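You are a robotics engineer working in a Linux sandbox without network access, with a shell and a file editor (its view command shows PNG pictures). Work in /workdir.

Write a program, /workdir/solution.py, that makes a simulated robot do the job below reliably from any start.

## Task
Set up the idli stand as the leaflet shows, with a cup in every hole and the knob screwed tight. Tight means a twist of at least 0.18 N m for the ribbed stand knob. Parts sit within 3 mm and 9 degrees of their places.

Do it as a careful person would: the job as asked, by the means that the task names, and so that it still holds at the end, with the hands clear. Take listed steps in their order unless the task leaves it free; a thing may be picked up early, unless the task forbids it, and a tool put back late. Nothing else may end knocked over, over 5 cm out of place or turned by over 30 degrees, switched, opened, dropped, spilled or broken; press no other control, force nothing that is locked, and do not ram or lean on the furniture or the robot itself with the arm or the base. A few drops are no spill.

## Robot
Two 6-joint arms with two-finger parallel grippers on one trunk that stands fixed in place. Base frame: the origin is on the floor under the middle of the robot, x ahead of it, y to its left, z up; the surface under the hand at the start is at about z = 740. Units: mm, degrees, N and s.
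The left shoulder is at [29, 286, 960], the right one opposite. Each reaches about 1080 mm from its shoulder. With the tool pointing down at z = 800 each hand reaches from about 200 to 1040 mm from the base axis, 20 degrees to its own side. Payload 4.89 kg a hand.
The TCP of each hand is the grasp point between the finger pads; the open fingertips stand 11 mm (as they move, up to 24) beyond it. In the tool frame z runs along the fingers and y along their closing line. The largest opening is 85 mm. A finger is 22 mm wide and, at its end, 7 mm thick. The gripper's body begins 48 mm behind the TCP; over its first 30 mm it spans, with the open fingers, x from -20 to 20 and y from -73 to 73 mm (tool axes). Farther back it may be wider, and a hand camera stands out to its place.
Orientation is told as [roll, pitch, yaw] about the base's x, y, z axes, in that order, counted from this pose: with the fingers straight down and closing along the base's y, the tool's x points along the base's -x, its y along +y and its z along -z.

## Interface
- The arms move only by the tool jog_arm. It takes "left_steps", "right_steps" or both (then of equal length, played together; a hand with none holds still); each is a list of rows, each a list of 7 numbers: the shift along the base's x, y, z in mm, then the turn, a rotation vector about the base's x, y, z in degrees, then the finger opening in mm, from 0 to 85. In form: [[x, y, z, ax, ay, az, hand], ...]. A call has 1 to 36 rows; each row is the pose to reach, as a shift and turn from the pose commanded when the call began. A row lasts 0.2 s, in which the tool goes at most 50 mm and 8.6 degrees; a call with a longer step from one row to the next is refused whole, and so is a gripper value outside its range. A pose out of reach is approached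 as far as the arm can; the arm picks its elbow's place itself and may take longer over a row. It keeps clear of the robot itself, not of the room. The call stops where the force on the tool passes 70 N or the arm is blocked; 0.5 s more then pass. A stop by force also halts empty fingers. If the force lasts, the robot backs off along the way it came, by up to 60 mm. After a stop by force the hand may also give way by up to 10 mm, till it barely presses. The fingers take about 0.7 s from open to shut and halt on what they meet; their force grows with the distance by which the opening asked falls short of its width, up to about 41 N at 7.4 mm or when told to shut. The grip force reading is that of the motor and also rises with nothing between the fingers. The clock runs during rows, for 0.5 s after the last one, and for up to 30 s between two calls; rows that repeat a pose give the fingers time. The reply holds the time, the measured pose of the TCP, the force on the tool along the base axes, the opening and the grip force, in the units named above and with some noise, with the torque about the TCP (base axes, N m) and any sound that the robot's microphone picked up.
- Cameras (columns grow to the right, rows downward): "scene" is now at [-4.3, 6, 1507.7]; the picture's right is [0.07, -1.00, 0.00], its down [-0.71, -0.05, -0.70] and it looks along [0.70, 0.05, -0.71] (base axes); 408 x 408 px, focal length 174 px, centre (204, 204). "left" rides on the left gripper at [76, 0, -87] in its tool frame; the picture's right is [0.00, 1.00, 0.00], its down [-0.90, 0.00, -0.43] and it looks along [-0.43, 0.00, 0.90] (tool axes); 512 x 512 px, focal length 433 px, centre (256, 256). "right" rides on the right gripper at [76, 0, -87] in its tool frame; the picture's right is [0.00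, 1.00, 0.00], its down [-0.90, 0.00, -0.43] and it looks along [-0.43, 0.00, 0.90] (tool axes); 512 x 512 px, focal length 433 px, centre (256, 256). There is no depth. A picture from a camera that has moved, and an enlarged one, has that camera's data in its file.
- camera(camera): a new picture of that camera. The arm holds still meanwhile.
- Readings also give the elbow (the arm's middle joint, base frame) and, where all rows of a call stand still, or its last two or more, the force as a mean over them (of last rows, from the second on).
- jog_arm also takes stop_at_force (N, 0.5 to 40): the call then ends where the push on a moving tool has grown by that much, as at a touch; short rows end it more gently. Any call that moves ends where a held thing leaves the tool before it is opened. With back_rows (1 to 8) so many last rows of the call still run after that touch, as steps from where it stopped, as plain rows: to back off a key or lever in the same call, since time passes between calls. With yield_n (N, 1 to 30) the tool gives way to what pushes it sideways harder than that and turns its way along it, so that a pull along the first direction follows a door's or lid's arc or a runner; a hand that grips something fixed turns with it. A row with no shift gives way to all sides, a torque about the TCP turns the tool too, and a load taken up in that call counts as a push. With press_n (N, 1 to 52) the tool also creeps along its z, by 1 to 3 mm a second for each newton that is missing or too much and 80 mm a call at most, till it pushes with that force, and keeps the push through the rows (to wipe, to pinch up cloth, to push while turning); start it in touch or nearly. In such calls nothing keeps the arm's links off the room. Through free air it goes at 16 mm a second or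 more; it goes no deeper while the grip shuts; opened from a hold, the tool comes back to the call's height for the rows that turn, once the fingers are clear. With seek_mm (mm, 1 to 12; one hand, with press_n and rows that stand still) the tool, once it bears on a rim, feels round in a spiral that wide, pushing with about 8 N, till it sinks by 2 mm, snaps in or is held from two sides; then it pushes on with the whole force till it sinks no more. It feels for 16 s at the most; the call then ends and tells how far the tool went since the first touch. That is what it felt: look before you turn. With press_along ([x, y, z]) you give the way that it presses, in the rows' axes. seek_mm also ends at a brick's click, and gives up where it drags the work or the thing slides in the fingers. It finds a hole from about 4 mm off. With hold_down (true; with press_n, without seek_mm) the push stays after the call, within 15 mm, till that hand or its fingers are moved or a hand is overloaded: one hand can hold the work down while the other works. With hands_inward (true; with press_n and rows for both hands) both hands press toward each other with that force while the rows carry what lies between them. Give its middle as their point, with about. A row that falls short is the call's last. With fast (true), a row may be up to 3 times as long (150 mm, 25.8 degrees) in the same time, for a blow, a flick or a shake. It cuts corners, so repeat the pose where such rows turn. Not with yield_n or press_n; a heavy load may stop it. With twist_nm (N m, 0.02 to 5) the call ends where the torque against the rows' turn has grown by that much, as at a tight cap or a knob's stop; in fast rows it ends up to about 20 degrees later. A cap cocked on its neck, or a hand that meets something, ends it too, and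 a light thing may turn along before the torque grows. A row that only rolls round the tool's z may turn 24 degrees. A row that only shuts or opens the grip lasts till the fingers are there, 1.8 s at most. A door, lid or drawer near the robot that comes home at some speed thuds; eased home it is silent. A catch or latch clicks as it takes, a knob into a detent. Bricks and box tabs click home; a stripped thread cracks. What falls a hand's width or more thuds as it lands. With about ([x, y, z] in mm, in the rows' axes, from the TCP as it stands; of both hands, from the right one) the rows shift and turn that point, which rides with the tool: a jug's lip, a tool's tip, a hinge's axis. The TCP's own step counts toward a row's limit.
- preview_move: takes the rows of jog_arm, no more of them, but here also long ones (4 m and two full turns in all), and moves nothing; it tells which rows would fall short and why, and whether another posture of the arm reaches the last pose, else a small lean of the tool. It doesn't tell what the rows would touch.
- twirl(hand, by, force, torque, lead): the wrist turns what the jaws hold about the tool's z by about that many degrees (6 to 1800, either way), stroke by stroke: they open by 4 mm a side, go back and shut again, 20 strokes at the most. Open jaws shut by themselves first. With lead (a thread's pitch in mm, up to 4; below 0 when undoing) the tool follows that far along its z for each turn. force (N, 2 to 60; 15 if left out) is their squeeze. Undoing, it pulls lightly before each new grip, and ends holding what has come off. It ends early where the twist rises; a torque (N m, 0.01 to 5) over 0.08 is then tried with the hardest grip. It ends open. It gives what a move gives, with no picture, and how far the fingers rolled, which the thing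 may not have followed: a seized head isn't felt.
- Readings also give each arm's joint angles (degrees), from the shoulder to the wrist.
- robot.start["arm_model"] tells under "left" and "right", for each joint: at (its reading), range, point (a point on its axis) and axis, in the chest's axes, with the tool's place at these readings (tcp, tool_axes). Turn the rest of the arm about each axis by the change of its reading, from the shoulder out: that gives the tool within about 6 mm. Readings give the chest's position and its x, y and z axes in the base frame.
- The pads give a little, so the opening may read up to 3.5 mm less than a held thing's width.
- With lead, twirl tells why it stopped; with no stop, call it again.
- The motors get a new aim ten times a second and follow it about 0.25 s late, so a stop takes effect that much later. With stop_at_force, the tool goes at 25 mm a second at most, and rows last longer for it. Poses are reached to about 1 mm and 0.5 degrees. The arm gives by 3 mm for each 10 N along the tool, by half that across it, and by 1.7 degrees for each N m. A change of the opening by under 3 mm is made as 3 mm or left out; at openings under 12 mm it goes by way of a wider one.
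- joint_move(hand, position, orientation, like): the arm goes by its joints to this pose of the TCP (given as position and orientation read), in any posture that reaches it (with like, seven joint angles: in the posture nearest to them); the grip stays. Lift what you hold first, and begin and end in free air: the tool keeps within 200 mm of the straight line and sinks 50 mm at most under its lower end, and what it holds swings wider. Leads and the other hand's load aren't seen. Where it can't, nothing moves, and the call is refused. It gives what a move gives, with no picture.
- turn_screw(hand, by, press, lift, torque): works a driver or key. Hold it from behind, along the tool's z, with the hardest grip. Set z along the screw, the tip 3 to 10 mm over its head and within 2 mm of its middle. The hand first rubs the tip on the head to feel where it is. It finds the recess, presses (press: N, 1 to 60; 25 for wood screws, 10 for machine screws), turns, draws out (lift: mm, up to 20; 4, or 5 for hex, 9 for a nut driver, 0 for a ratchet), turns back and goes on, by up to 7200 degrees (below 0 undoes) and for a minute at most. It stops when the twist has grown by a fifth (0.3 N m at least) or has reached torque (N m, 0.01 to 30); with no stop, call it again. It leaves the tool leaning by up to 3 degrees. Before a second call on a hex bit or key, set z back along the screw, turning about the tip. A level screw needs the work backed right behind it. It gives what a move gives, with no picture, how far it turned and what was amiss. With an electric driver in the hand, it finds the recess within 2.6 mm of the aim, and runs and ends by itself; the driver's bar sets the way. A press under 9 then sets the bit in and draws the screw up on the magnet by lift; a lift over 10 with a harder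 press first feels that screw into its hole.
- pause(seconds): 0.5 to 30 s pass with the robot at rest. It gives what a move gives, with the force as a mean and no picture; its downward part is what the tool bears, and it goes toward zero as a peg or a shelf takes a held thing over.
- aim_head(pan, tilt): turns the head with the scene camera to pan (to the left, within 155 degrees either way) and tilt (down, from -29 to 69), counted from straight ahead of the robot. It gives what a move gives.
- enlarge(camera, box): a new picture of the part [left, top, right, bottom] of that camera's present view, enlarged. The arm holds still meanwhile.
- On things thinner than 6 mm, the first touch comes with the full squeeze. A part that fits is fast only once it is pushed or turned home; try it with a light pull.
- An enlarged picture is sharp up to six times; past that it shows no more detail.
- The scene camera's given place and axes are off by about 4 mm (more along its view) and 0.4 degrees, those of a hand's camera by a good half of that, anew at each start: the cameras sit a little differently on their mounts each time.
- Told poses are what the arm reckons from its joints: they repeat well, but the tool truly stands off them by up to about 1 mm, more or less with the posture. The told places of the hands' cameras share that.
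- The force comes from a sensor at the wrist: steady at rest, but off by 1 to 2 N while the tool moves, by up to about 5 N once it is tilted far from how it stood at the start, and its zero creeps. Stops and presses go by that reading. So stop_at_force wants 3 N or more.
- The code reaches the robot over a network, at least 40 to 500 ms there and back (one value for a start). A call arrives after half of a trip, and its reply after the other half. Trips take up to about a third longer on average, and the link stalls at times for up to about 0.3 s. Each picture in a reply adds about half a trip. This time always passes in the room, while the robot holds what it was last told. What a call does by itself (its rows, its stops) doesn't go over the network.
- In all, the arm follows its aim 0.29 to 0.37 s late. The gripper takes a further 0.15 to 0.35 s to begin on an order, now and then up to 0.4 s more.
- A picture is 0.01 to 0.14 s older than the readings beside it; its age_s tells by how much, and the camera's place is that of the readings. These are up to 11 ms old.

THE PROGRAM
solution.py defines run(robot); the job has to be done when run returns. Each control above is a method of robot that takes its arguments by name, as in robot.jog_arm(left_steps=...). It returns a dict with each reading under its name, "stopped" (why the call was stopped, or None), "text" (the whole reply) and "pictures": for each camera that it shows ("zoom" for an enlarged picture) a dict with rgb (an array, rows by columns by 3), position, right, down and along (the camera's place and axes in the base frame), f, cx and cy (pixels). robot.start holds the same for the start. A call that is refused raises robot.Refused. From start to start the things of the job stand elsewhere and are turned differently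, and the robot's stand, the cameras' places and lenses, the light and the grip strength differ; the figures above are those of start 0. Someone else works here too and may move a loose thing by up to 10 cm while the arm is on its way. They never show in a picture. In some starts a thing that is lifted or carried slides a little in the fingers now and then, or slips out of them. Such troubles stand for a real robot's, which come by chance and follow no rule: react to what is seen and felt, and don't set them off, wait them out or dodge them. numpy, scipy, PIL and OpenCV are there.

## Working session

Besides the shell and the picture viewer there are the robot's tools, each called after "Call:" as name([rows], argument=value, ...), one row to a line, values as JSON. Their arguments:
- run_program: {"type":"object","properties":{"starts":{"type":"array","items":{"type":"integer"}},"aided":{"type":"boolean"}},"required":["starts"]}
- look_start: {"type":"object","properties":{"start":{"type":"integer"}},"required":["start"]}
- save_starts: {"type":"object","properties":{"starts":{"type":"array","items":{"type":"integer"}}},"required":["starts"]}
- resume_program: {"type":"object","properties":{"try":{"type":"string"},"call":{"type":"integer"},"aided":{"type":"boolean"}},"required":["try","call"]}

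Start 0 reads:
time_s: 0.0
left_position: [635.8, 148.2, 1051.8]
left_orientation: [-0.1, -0.1, 0.0]
left_force: [0.0, 0.0, 0.0]
left_moment: [0.0, 0.0, 0.0]
left_width: 85.1
left_grip_force: 0.0
left_joint angles: [13.1, 18.7, 0.0, 81.4, 100.2, 89.9, 13.1]
left_elbow: [191.1, 382.0, 1363.1]
right_position: [539.8, -338.6, 1038.7]
right_orientation: [0.0, 0.0, 0.0]
right_force: [0.0, 0.0, 0.0]
right_moment: [0.0, 0.0, 0.0]
right_width: 85.1
right_grip_force: 0.1
right_joint angles: [-6.4, -1.4, 0.0, 106.8, 105.4, 90.0, -6.4]
right_elbow: [51.1, -412.2, 1385.0]
chest position: [-0.1, -0.0, 959.8]
chest axes: [[1.0, 0.0, 0.0], [0.0, 1.0, 0.0], [0.0, 0.0, 1.0]]
head pan, tilt: [4.2, 45.3]
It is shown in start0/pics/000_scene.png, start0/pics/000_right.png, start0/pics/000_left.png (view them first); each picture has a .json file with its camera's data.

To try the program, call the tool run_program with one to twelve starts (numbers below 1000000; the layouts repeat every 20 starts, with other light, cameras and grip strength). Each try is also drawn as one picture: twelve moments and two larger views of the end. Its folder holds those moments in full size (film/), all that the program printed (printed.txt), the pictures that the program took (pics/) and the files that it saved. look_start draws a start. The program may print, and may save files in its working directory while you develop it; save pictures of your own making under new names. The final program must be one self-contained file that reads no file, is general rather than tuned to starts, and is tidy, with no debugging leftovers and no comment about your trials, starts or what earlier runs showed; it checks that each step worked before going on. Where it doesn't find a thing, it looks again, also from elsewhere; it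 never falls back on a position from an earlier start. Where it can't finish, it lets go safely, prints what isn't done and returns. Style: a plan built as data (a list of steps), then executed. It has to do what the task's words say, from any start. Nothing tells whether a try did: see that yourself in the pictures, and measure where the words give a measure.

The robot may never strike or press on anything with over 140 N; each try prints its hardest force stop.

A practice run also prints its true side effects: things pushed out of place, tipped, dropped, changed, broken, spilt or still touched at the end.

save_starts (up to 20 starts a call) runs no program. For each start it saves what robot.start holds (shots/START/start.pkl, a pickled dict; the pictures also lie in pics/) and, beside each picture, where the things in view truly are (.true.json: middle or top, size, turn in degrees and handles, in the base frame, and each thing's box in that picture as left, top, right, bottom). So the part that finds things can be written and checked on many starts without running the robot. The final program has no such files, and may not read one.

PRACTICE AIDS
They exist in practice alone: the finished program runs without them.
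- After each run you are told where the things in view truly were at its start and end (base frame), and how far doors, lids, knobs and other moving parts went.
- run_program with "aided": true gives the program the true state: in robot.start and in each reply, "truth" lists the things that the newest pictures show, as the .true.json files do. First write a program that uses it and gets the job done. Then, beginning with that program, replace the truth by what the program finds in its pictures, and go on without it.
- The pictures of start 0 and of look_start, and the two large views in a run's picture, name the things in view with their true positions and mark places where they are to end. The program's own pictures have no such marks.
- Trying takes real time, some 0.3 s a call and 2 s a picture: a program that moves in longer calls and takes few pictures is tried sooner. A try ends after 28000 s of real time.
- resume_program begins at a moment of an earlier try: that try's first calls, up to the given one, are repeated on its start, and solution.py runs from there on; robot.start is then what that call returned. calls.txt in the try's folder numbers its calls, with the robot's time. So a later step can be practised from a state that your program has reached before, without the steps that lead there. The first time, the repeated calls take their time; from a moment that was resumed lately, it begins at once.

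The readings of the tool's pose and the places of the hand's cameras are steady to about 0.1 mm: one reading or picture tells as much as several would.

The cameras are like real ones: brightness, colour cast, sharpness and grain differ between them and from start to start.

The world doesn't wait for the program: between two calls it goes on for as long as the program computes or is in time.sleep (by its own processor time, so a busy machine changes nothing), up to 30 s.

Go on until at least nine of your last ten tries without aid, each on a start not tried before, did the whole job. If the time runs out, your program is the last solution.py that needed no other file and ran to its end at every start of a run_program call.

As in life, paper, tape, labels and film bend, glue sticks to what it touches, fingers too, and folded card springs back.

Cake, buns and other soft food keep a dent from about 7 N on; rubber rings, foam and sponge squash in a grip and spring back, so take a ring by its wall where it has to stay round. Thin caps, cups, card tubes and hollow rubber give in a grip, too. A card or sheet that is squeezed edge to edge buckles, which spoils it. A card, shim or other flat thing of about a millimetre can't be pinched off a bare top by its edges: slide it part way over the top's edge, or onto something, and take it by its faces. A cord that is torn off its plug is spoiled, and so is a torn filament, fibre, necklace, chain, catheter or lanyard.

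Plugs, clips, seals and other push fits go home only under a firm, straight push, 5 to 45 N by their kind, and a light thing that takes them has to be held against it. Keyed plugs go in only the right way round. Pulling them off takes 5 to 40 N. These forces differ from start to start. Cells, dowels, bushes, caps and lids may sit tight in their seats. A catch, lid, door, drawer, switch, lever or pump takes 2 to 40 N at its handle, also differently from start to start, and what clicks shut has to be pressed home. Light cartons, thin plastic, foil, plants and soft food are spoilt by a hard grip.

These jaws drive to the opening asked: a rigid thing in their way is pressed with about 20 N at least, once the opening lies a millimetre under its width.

```bash
cd /workdir; ls -laR . | head -50; cat start0/pics/*.json; nproc; free -g; python3 -V; python3 -c "import cv2, scipy, numpy; print(cv2.__version__, scipy.__version__, numpy.__version__)"
```

```text
.:
total 16
drwxr-xr-x  4 agent agent 4096 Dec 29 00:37 .
drwxr-xr-x 22 root  root  4096 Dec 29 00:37 ..
drwxr-xr-x  2 agent agent 4096 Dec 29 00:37 pics
drwxr-xr-x  3 agent agent 4096 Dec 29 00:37 start0

./pics:
total 8
drwxr-xr-x 2 agent agent 4096 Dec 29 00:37 .
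drwxr-xr-x 4 agent agent 4096 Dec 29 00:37 ..

./start0:
total 12
drwxr-xr-x 3 agent agent 4096 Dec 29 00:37 .
drwxr-xr-x 4 agent agent 4096 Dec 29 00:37 ..
drwxr-xr-x 2 agent agent 4096 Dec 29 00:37 pics

./start0/pics:
total 936
drwxr-xr-x 2 agent agent   4096 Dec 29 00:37 .
drwxr-xr-x 3 agent agent   4096 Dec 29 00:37 ..
-rw-r--r-- 1 agent agent    194 Jan  1  1970 000_left.json
-rw-r--r-- 1 agent agent 414131 Jan  1  1970 000_left.png
-rw-r--r-- 1 agent agent    191 Jan  1  1970 000_right.json
-rw-r--r-- 1 agent agent 297109 Jan  1  1970 000_right.png
-rw-r--r-- 1 agent agent    192 Jan  1  1970 000_scene.json
-rw-r--r-- 1 agent agent 219822 Jan  1  1970 000_scene.png
{"position": [561.1, 147.9, 1137.5], "right": [-0.0027, 1.0, -0.0005], "down": [0.9023, 0.0027, 0.4312], "along": [0.4312, 0.0008, -0.9023], "f": 432.6, "cx": 256.0, "cy": 256.0, "age_s": 0.018}{"position": [464.3, -338.1, 1125.3], "right": [-0.002, 1.0, 0.001], "down": [0.9029, 0.0015, 0.4299], "along": [0.4299, 0.0018, -0.9029], "f": 432.6, "cx": 256.0, "cy": 256.0, "age_s": 0.03}{"position": [-4.3, 6.0, 1507.7], "right": [0.0736, -0.9973, 0.0], "down": [-0.7094, -0.0523, -0.7029], "along": [0.701, 0.0517, -0.7113], "f": 173.5, "cx": 204.0, "cy": 204.0, "age_s": 0.039}2
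               total        used        free      shared  buff/cache   available
Mem:               3           0           3           0           0           3
Swap:              0           0           0
Python 3.13.15
4.12.0 1.16.1 2.3.5
```

View /workdir/start0/pics/000_scene.png

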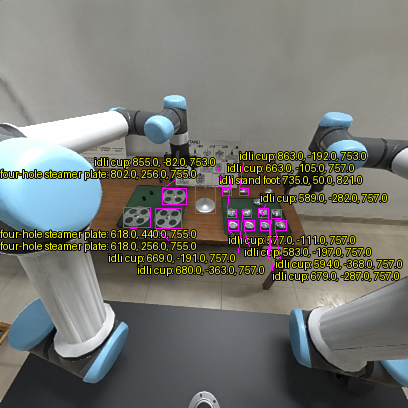

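View /workdir/start0/pics/000_right.png

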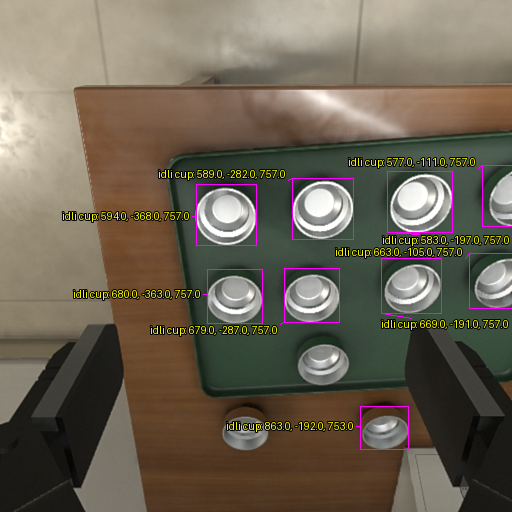

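View /workdir/start0/pics/000_left.png

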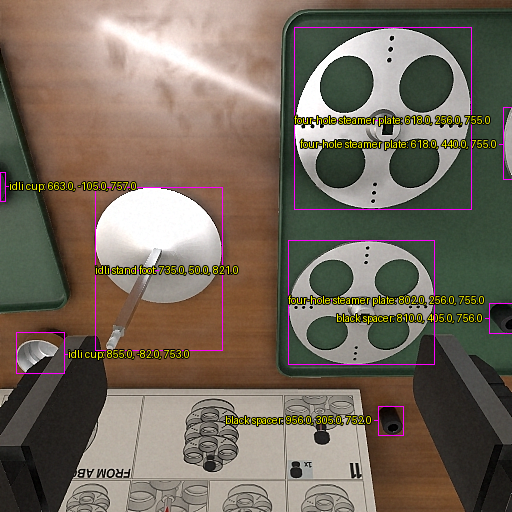

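Call:
save_starts(starts=[0,1,2,3,4,5,6,7,8,9,10,11,12,13,14,15,16,17,18,19])

```text
shots/0: start.pkl, pics/000_scene.true.json, pics/000_right.true.json, pics/000_left.true.json
shots/1: start.pkl, pics/000_scene.true.json, pics/000_right.true.json, pics/000_left.true.json
shots/2: start.pkl, pics/000_scene.true.json, pics/000_right.true.json, pics/000_left.true.json
shots/3: start.pkl, pics/000_scene.true.json, pics/000_right.true.json, pics/000_left.true.json
shots/4: start.pkl, pics/000_scene.true.json, pics/000_right.true.json, pics/000_left.true.json
shots/5: start.pkl, pics/000_scene.true.json, pics/000_right.true.json, pics/000_left.true.json
shots/6: start.pkl, pics/000_scene.true.json, pics/000_right.true.json, pics/000_left.true.json
shots/7: start.pkl, pics/000_scene.true.json, pics/000_right.true.json, pics/000_left.true.json
shots/8: start.pkl, pics/000_scene.true.json, pics/000_right.true.json, pics/000_left.true.json
shots/9: start.pkl, pics/000_scene.true.json, pics/000_right.true.json, pics/000_left.true.json
shots/10: start.pkl, pics/000_scene.true.json, pics/000_right.true.json, pics/000_left.true.json
shots/11: start.pkl, pics/000_scene.true.json, pics/000_right.true.json, pics/000_left.true.json
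shots/12: start.pkl, pics/000_scene.true.json, pics/000_right.true.json, pics/000_left.true.json
shots/13: start.pkl, pics/000_scene.true.json, pics/000_right.true.json, pics/000_left.true.json
shots/14: start.pkl, pics/000_scene.true.json, pics/000_right.true.json, pics/000_left.true.json
shots/15: start.pkl, pics/000_scene.true.json, pics/000_right.true.json, pics/000_left.true.json
shots/16: start.pkl, pics/000_scene.true.json, pics/000_right.true.json, pics/000_left.true.json
shots/17: start.pkl, pics/000_scene.true.json, pics/000_right.true.json, pics/000_left.true.json
shots/18: start.pkl, pics/000_scene.true.json, pics/000_right.true.json, pics/000_left.true.json
shots/19: start.pkl, pics/000_scene.true.json, pics/000_right.true.json, pics/000_left.true.json
```

Call:
look_start(start=1)

```text
time_s: 0.0
left_position: [579.9, 202.2, 1083.2]
left_orientation: [0.0, 0.0, 0.0]
left_force: [0.0, 0.0, 0.0]
left_moment: [0.0, 0.0, 0.0]
left_width: 85.2
left_grip_force: 0.0
left_joint angles: [9.0, 8.1, 0.0, 90.1, 98.1, 90.0, 9.0]
left_elbow: [117.7, 404.0, 1381.0]
right_position: [555.1, -298.3, 1021.4]
right_orientation: [0.1, -0.1, 0.1]
right_force: [0.0, 0.0, 0.0]
right_moment: [0.0, 0.0, 0.0]
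right_width: 85.2
right_grip_force: 0.1
right_joint angles: [-1.5, 2.5, 0.0, 105.5, 108.2, 89.9, -1.6]
right_elbow: [78.9, -412.9, 1385.1]
chest position: [0.0, -0.0, 960.1]
chest axes: [[1.0, 0.0, 0.0], [0.0, 1.0, 0.0], [0.0, 0.0, 1.0]]
head pan, tilt: [5.0, 40.8]
pictures: runs/002_start1/pics/000_scene.png, runs/002_start1/pics/000_right.png, runs/002_start1/pics/000_left.png
```

```bash
cd /workdir; python3 -c "
import json,pickle
for c in ['scene','left','right']:
    print(c)
    d=json.load(open(f'shots/0/pics/000_{c}.true.json'))
    if isinstance(d,dict): 
        for k,v in d.items():
            if isinstance(v,list):
                print(k)
                for e in v: print('  ',e)
            else: print(k,v)
    else:
        for e in d: print(e)
s=pickle.load(open('shots/0/start.pkl','rb'))
for k,v in s.items():
    if k!='pictures': print(k,v)
"

```

```text
scene
time_s 0.0
things
   {'name': 'idli stand foot', 'centre': [735.0, 50.0, 821.0], 'size': [124.0, 124.0, 163.0], 'yaw': -12.0, 'tilt': 0, 'foot_top_z': [740.0, 903.0], 'box': [195, 185, 215, 213]}
   {'name': 'black spacer', 'centre': [810.0, 405.0, 756.0], 'size': [23.0, 23.0, 24.0], 'yaw': 90.0, 'tilt': 0, 'foot_top_z': [744.0, 768.0]}
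   {'name': 'four-hole steamer plate', 'centre': [618.0, 440.0, 755.0], 'size': [152.0, 152.0, 22.0], 'yaw': -90.0, 'tilt': 0, 'foot_top_z': [744.0, 766.0], 'box': [123, 207, 150, 227]}
   {'name': 'idli cup', 'centre': [577.0, -111.0, 757.0], 'size': [52.0, 52.0, 26.0], 'yaw': -86.0, 'tilt': 0, 'foot_top_z': [744.0, 770.0], 'box': [228, 220, 238, 230]}
   {'name': 'idli cup', 'centre': [583.0, -197.0, 757.0], 'size': [52.0, 52.0, 26.0], 'yaw': -86.0, 'tilt': 0, 'foot_top_z': [744.0, 770.0], 'box': [244, 220, 254, 230]}
   {'name': 'idli cup', 'centre': [589.0, -282.0, 757.0], 'size': [52.0, 52.0, 26.0], 'yaw': -86.0, 'tilt': 0, 'foot_top_z': [744.0, 770.0], 'box': [260, 220, 270, 230]}
   {'name': 'idli cup', 'centre': [594.0, -368.0, 757.0], 'size': [52.0, 52.0, 26.0], 'yaw': -86.0, 'tilt': 0, 'foot_top_z': [744.0, 770.0], 'box': [275, 220, 286, 230]}
   {'name': 'four-hole steamer plate', 'centre': [618.0, 256.0, 755.0], 'size': [152.0, 152.0, 22.0], 'yaw': -90.0, 'tilt': 0, 'foot_top_z': [744.0, 766.0], 'box': [155, 208, 181, 228]}
   {'name': 'idli cup', 'centre': [663.0, -105.0, 757.0], 'size': [52.0, 52.0, 26.0], 'yaw': -86.0, 'tilt': 0, 'foot_top_z': [744.0, 770.0], 'box': [227, 209, 236, 217]}
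   {'name': 'idli cup', 'centre': [669.0, -191.0, 757.0], 'size': [52.0, 52.0, 26.0], 'yaw': -86.0, 'tilt': 0, 'foot_top_z': [744.0, 770.0], 'box': [242, 209, 251, 217]}
   {'name': 'idli cup', 'centre': [863.0, -192.0, 753.0], 'size': [52.0, 52.0, 26.0], 'yaw': -153.0, 'tilt': 0, 'foot_top_z': [740.0, 766.0], 'box': [239, 188, 248, 195]}
   {'name': 'idli cup', 'centre': [680.0, -363.0, 757.0], 'size': [52.0, 52.0, 26.0], 'yaw': -86.0, 'tilt': 0, 'foot_top_z': [744.0, 770.0], 'box': [271, 209, 281, 218]}
   {'name': 'black spacer', 'centre': [956.0, 305.0, 752.0], 'size': [23.0, 23.0, 24.0], 'yaw': 63.0, 'tilt': 0, 'foot_top_z': [740.0, 764.0]}
   {'name': 'four-hole steamer plate', 'centre': [802.0, 256.0, 755.0], 'size': [152.0, 152.0, 22.0], 'yaw': -90.0, 'tilt': 0, 'foot_top_z': [744.0, 766.0], 'box': [162, 188, 186, 204]}
   {'name': 'idli cup', 'centre': [855.0, -82.0, 753.0], 'size': [52.0, 52.0, 26.0], 'yaw': 56.0, 'tilt': 0, 'foot_top_z': [740.0, 766.0], 'box': [222, 188, 231, 195]}
   {'name': 'idli cup', 'centre': [679.0, -287.0, 757.0], 'size': [52.0, 52.0, 26.0], 'yaw': 43.0, 'tilt': 0, 'foot_top_z': [744.0, 770.0], 'box': [258, 208, 268, 217]}
left
time_s 0.0
things
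   {'name': 'idli stand foot', 'centre': [735.0, 50.0, 821.0], 'size': [124.0, 124.0, 163.0], 'yaw': -12.0, 'tilt': 0, 'foot_top_z': [740.0, 903.0], 'box': [95, 187, 222, 350]}
   {'name': 'black spacer', 'centre': [810.0, 405.0, 756.0], 'size': [23.0, 23.0, 24.0], 'yaw': 90.0, 'tilt': 0, 'foot_top_z': [744.0, 768.0], 'box': [489, 303, 512, 333]}
   {'name': 'four-hole steamer plate', 'centre': [618.0, 440.0, 755.0], 'size': [152.0, 152.0, 22.0], 'yaw': -90.0, 'tilt': 0, 'foot_top_z': [744.0, 766.0], 'box': [503, 107, 512, 179]}
   {'name': 'idli cup', 'centre': [577.0, -111.0, 757.0], 'size': [52.0, 52.0, 26.0], 'yaw': -86.0, 'tilt': 0, 'foot_top_z': [744.0, 770.0]}
   {'name': 'idli cup', 'centre': [583.0, -197.0, 757.0], 'size': [52.0, 52.0, 26.0], 'yaw': -86.0, 'tilt': 0, 'foot_top_z': [744.0, 770.0]}
   {'name': 'idli cup', 'centre': [589.0, -282.0, 757.0], 'size': [52.0, 52.0, 26.0], 'yaw': -86.0, 'tilt': 0, 'foot_top_z': [744.0, 770.0]}
   {'name': 'idli cup', 'centre': [594.0, -368.0, 757.0], 'size': [52.0, 52.0, 26.0], 'yaw': -86.0, 'tilt': 0, 'foot_top_z': [744.0, 770.0]}
   {'name': 'four-hole steamer plate', 'centre': [618.0, 256.0, 755.0], 'size': [152.0, 152.0, 22.0], 'yaw': -90.0, 'tilt': 0, 'foot_top_z': [744.0, 766.0], 'box': [294, 27, 471, 209]}
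   {'name': 'idli cup', 'centre': [663.0, -105.0, 757.0], 'size': [52.0, 52.0, 26.0], 'yaw': -86.0, 'tilt': 0, 'foot_top_z': [744.0, 770.0], 'box': [0, 172, 5, 201]}
   {'name': 'idli cup', 'centre': [669.0, -191.0, 757.0], 'size': [52.0, 52.0, 26.0], 'yaw': -86.0, 'tilt': 0, 'foot_top_z': [744.0, 770.0]}
   {'name': 'idli cup', 'centre': [863.0, -192.0, 753.0], 'size': [52.0, 52.0, 26.0], 'yaw': -153.0, 'tilt': 0, 'foot_top_z': [740.0, 766.0]}
   {'name': 'idli cup', 'centre': [680.0, -363.0, 757.0], 'size': [52.0, 52.0, 26.0], 'yaw': -86.0, 'tilt': 0, 'foot_top_z': [744.0, 770.0]}
   {'name': 'black spacer', 'centre': [956.0, 305.0, 752.0], 'size': [23.0, 23.0, 24.0], 'yaw': 63.0, 'tilt': 0, 'foot_top_z': [740.0, 764.0], 'box': [378, 406, 403, 435]}
   {'name': 'four-hole steamer plate', 'centre': [802.0, 256.0, 755.0], 'size': [152.0, 152.0, 22.0], 'yaw': -90.0, 'tilt': 0, 'foot_top_z': [744.0, 766.0], 'box': [288, 240, 434, 364]}
   {'name': 'idli cup', 'centre': [855.0, -82.0, 753.0], 'size': [52.0, 52.0, 26.0], 'yaw': 56.0, 'tilt': 0, 'foot_top_z': [740.0, 766.0], 'box': [16, 332, 64, 373]}
   {'name': 'idli cup', 'centre': [679.0, -287.0, 757.0], 'size': [52.0, 52.0, 26.0], 'yaw': 43.0, 'tilt': 0, 'foot_top_z': [744.0, 770.0]}
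right
time_s 0.0
things
   {'name': 'idli stand foot', 'centre': [735.0, 50.0, 821.0], 'size': [124.0, 124.0, 163.0], 'yaw': -12.0, 'tilt': 0, 'foot_top_z': [740.0, 903.0]}
   {'name': 'black spacer', 'centre': [810.0, 405.0, 756.0], 'size': [23.0, 23.0, 24.0], 'yaw': 90.0, 'tilt': 0, 'foot_top_z': [744.0, 768.0]}
   {'name': 'four-hole steamer plate', 'centre': [618.0, 440.0, 755.0], 'size': [152.0, 152.0, 22.0], 'yaw': -90.0, 'tilt': 0, 'foot_top_z': [744.0, 766.0]}
   {'name': 'idli cup', 'centre': [577.0, -111.0, 757.0], 'size': [52.0, 52.0, 26.0], 'yaw': -86.0, 'tilt': 0, 'foot_top_z': [744.0, 770.0], 'box': [482, 165, 512, 226]}
   {'name': 'idli cup', 'centre': [583.0, -197.0, 757.0], 'size': [52.0, 52.0, 26.0], 'yaw': -86.0, 'tilt': 0, 'foot_top_z': [744.0, 770.0], 'box': [387, 171, 452, 232]}
   {'name': 'idli cup', 'centre': [589.0, -282.0, 757.0], 'size': [52.0, 52.0, 26.0], 'yaw': -86.0, 'tilt': 0, 'foot_top_z': [744.0, 770.0], 'box': [292, 178, 353, 239]}
   {'name': 'idli cup', 'centre': [594.0, -368.0, 757.0], 'size': [52.0, 52.0, 26.0], 'yaw': -86.0, 'tilt': 0, 'foot_top_z': [744.0, 770.0], 'box': [196, 184, 256, 245]}
   {'name': 'four-hole steamer plate', 'centre': [618.0, 256.0, 755.0], 'size': [152.0, 152.0, 22.0], 'yaw': -90.0, 'tilt': 0, 'foot_top_z': [744.0, 766.0]}
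   {'name': 'idli cup', 'centre': [663.0, -105.0, 757.0], 'size': [52.0, 52.0, 26.0], 'yaw': -86.0, 'tilt': 0, 'foot_top_z': [744.0, 770.0], 'box': [469, 253, 512, 308]}
   {'name': 'idli cup', 'centre': [669.0, -191.0, 757.0], 'size': [52.0, 52.0, 26.0], 'yaw': -86.0, 'tilt': 0, 'foot_top_z': [744.0, 770.0], 'box': [381, 258, 441, 313]}
   {'name': 'idli cup', 'centre': [863.0, -192.0, 753.0], 'size': [52.0, 52.0, 26.0], 'yaw': -153.0, 'tilt': 0, 'foot_top_z': [740.0, 766.0], 'box': [360, 406, 408, 449]}
   {'name': 'idli cup', 'centre': [680.0, -363.0, 757.0], 'size': [52.0, 52.0, 26.0], 'yaw': -86.0, 'tilt': 0, 'foot_top_z': [744.0, 770.0], 'box': [207, 269, 262, 323]}
   {'name': 'black spacer', 'centre': [956.0, 305.0, 752.0], 'size': [23.0, 23.0, 24.0], 'yaw': 63.0, 'tilt': 0, 'foot_top_z': [740.0, 764.0]}
   {'name': 'four-hole steamer plate', 'centre': [802.0, 256.0, 755.0], 'size': [152.0, 152.0, 22.0], 'yaw': -90.0, 'tilt': 0, 'foot_top_z': [744.0, 766.0]}
   {'name': 'idli cup', 'centre': [855.0, -82.0, 753.0], 'size': [52.0, 52.0, 26.0], 'yaw': 56.0, 'tilt': 0, 'foot_top_z': [740.0, 766.0]}
   {'name': 'idli cup', 'centre': [679.0, -287.0, 757.0], 'size': [52.0, 52.0, 26.0], 'yaw': 43.0, 'tilt': 0, 'foot_top_z': [744.0, 770.0], 'box': [284, 268, 339, 322]}
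stopped None
text time_s: 0.0
left_position: [635.8, 148.2, 1051.8]
left_orientation: [-0.1, -0.1, 0.0]
left_force: [0.0, 0.0, 0.0]
left_moment: [0.0, 0.0, 0.0]
left_width: 85.1
left_grip_force: 0.0
left_joint angles: [13.1, 18.7, 0.0, 81.4, 100.2, 89.9, 13.1]
left_elbow: [191.1, 382.0, 1363.1]
right_position: [539.8, -338.6, 1038.7]
right_orientation: [0.0, 0.0, 0.0]
right_force: [0.0, 0.0, 0.0]
right_moment: [0.0, 0.0, 0.0]
right_width: 85.1
right_grip_force: 0.1
right_joint angles: [-6.4, -1.4, 0.0, 106.8, 105.4, 90.0, -6.4]
right_elbow: [51.1, -412.2, 1385.0]
chest position: [-0.1, -0.0, 959.8]
chest axes: [[1.0, 0.0, 0.0], [0.0, 1.0, 0.0], [0.0, 0.0, 1.0]]
head pan, tilt: [4.2, 45.3]
time_s 0.0
left_position [635.8, 148.2, 1051.8]
left_orientation [-0.1, -0.1, 0.0]
left_force [0.0, 0.0, 0.0]
left_moment [0.0, 0.0, 0.0]
left_width 85.1
left_grip_force 0.0
left_joint angles [13.1, 18.7, 0.0, 81.4, 100.2, 89.9, 13.1]
left_elbow [191.1, 382.0, 1363.1]
right_position [539.8, -338.6, 1038.7]
right_orientation [0.0, 0.0, 0.0]
right_force [0.0, 0.0, 0.0]
right_moment [0.0, 0.0, 0.0]
right_width 85.1
right_grip_force 0.1
right_joint angles [-6.4, -1.4, 0.0, 106.8, 105.4, 90.0, -6.4]
right_elbow [51.1, -412.2, 1385.0]
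chest position [-0.1, -0.0, 959.8]
chest axes [[1.0, 0.0, 0.0], [0.0, 1.0, 0.0], [0.0, 0.0, 1.0]]
head pan, tilt [4.2, 45.3]
arm_model {'left': {'at': [13.11, 18.69, 0.0, 81.44, 100.22, 89.94, 13.14], 'range': [[-170.0, 170.0], [-95.0, 112.0], [0.0, 0.0], [2.0, 164.0], [-66.0, 273.0], [-170.0, 170.0], [-175.0, 175.0]], 'point': [[60.0, 420.0, 0.0], [28.7, 285.6, 0.0], [28.7, 285.6, 0.0], [191.1, 382.3, 402.6], [566.9, 294.7, 333.6], [538.1, 171.0, 333.6], [635.6, 148.2, 233.7]], 'axis': [[0.0, 0.0, -1.0], [0.2269, 0.9739, 0.0], [0.0, 0.0, 0.0], [0.2269, 0.9739, 0.0], [-0.2269, -0.9739, 0.0], [0.9739, -0.2269, 0.0015], [-0.0012, 0.0014, 1.0]], 'slides': [False, False, False, False, False, False, False], 'tcp': [635.7, 148.0, 91.7], 'tool_axes': [[-1.0, -0.0005, -0.0012], [-0.0005, 1.0, -0.0014], [0.0012, -0.0014, -1.0]]}, 'right': {'at': [-6.38, -1.37, 0.0, 106.76, 105.39, 90.01, -6.39], 'range': [[-170.0, 170.0], [-95.0, 112.0], [0.0, 0.0], [2.0, 164.0], [-66.0, 273.0], [-170.0, 170.0], [-175.0, 175.0]], 'point': [[60.0, -420.0, 0.0], [75.3, -282.9, 0.0], [75.3, -282.9, 0.0], [50.7, -411.9, 424.9], [426.3, -453.9, 320.8], [440.4, -327.7, 320.8], [539.8, -338.8, 220.8]], 'axis': [[0.0, 0.0, 1.0], [0.1111, 0.9938, 0.0], [0.0, 0.0, 0.0], [0.1111, 0.9938, 0.0], [-0.1111, -0.9938, 0.0], [-0.9938, 0.1111, 0.0002], [-0.0002, -0.0001, -1.0]], 'slides': [False, False, False, False, False, False, False], 'tcp': [539.7, -338.8, 78.7], 'tool_axes': [[-1.0, -0.0001, 0.0002], [-0.0001, 1.0, -0.0001], [-0.0002, -0.0001, -1.0]]}}
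```

```bash
cd /workdir; mkdir -p view; python3 -c "
import cv2, numpy as np
for a in range(0,20,4):
    rows=[]
    for c in ['scene','left','right']:
        ims=[]
        for s in range(a,a+4):
            im=cv2.imread(f'shots/{s}/pics/000_{c}.png')
            if c=='scene': im=im[110:290,110:320]
            ims.append(cv2.resize(im,(480,480 if c!='scene' else 410),interpolation=cv2.INTER_CUBIC))
        rows.append(np.hstack(ims))
    cv2.imwrite(f'view/m{a}.jpg',np.vstack(rows))
"

```

```text
(no output)
```

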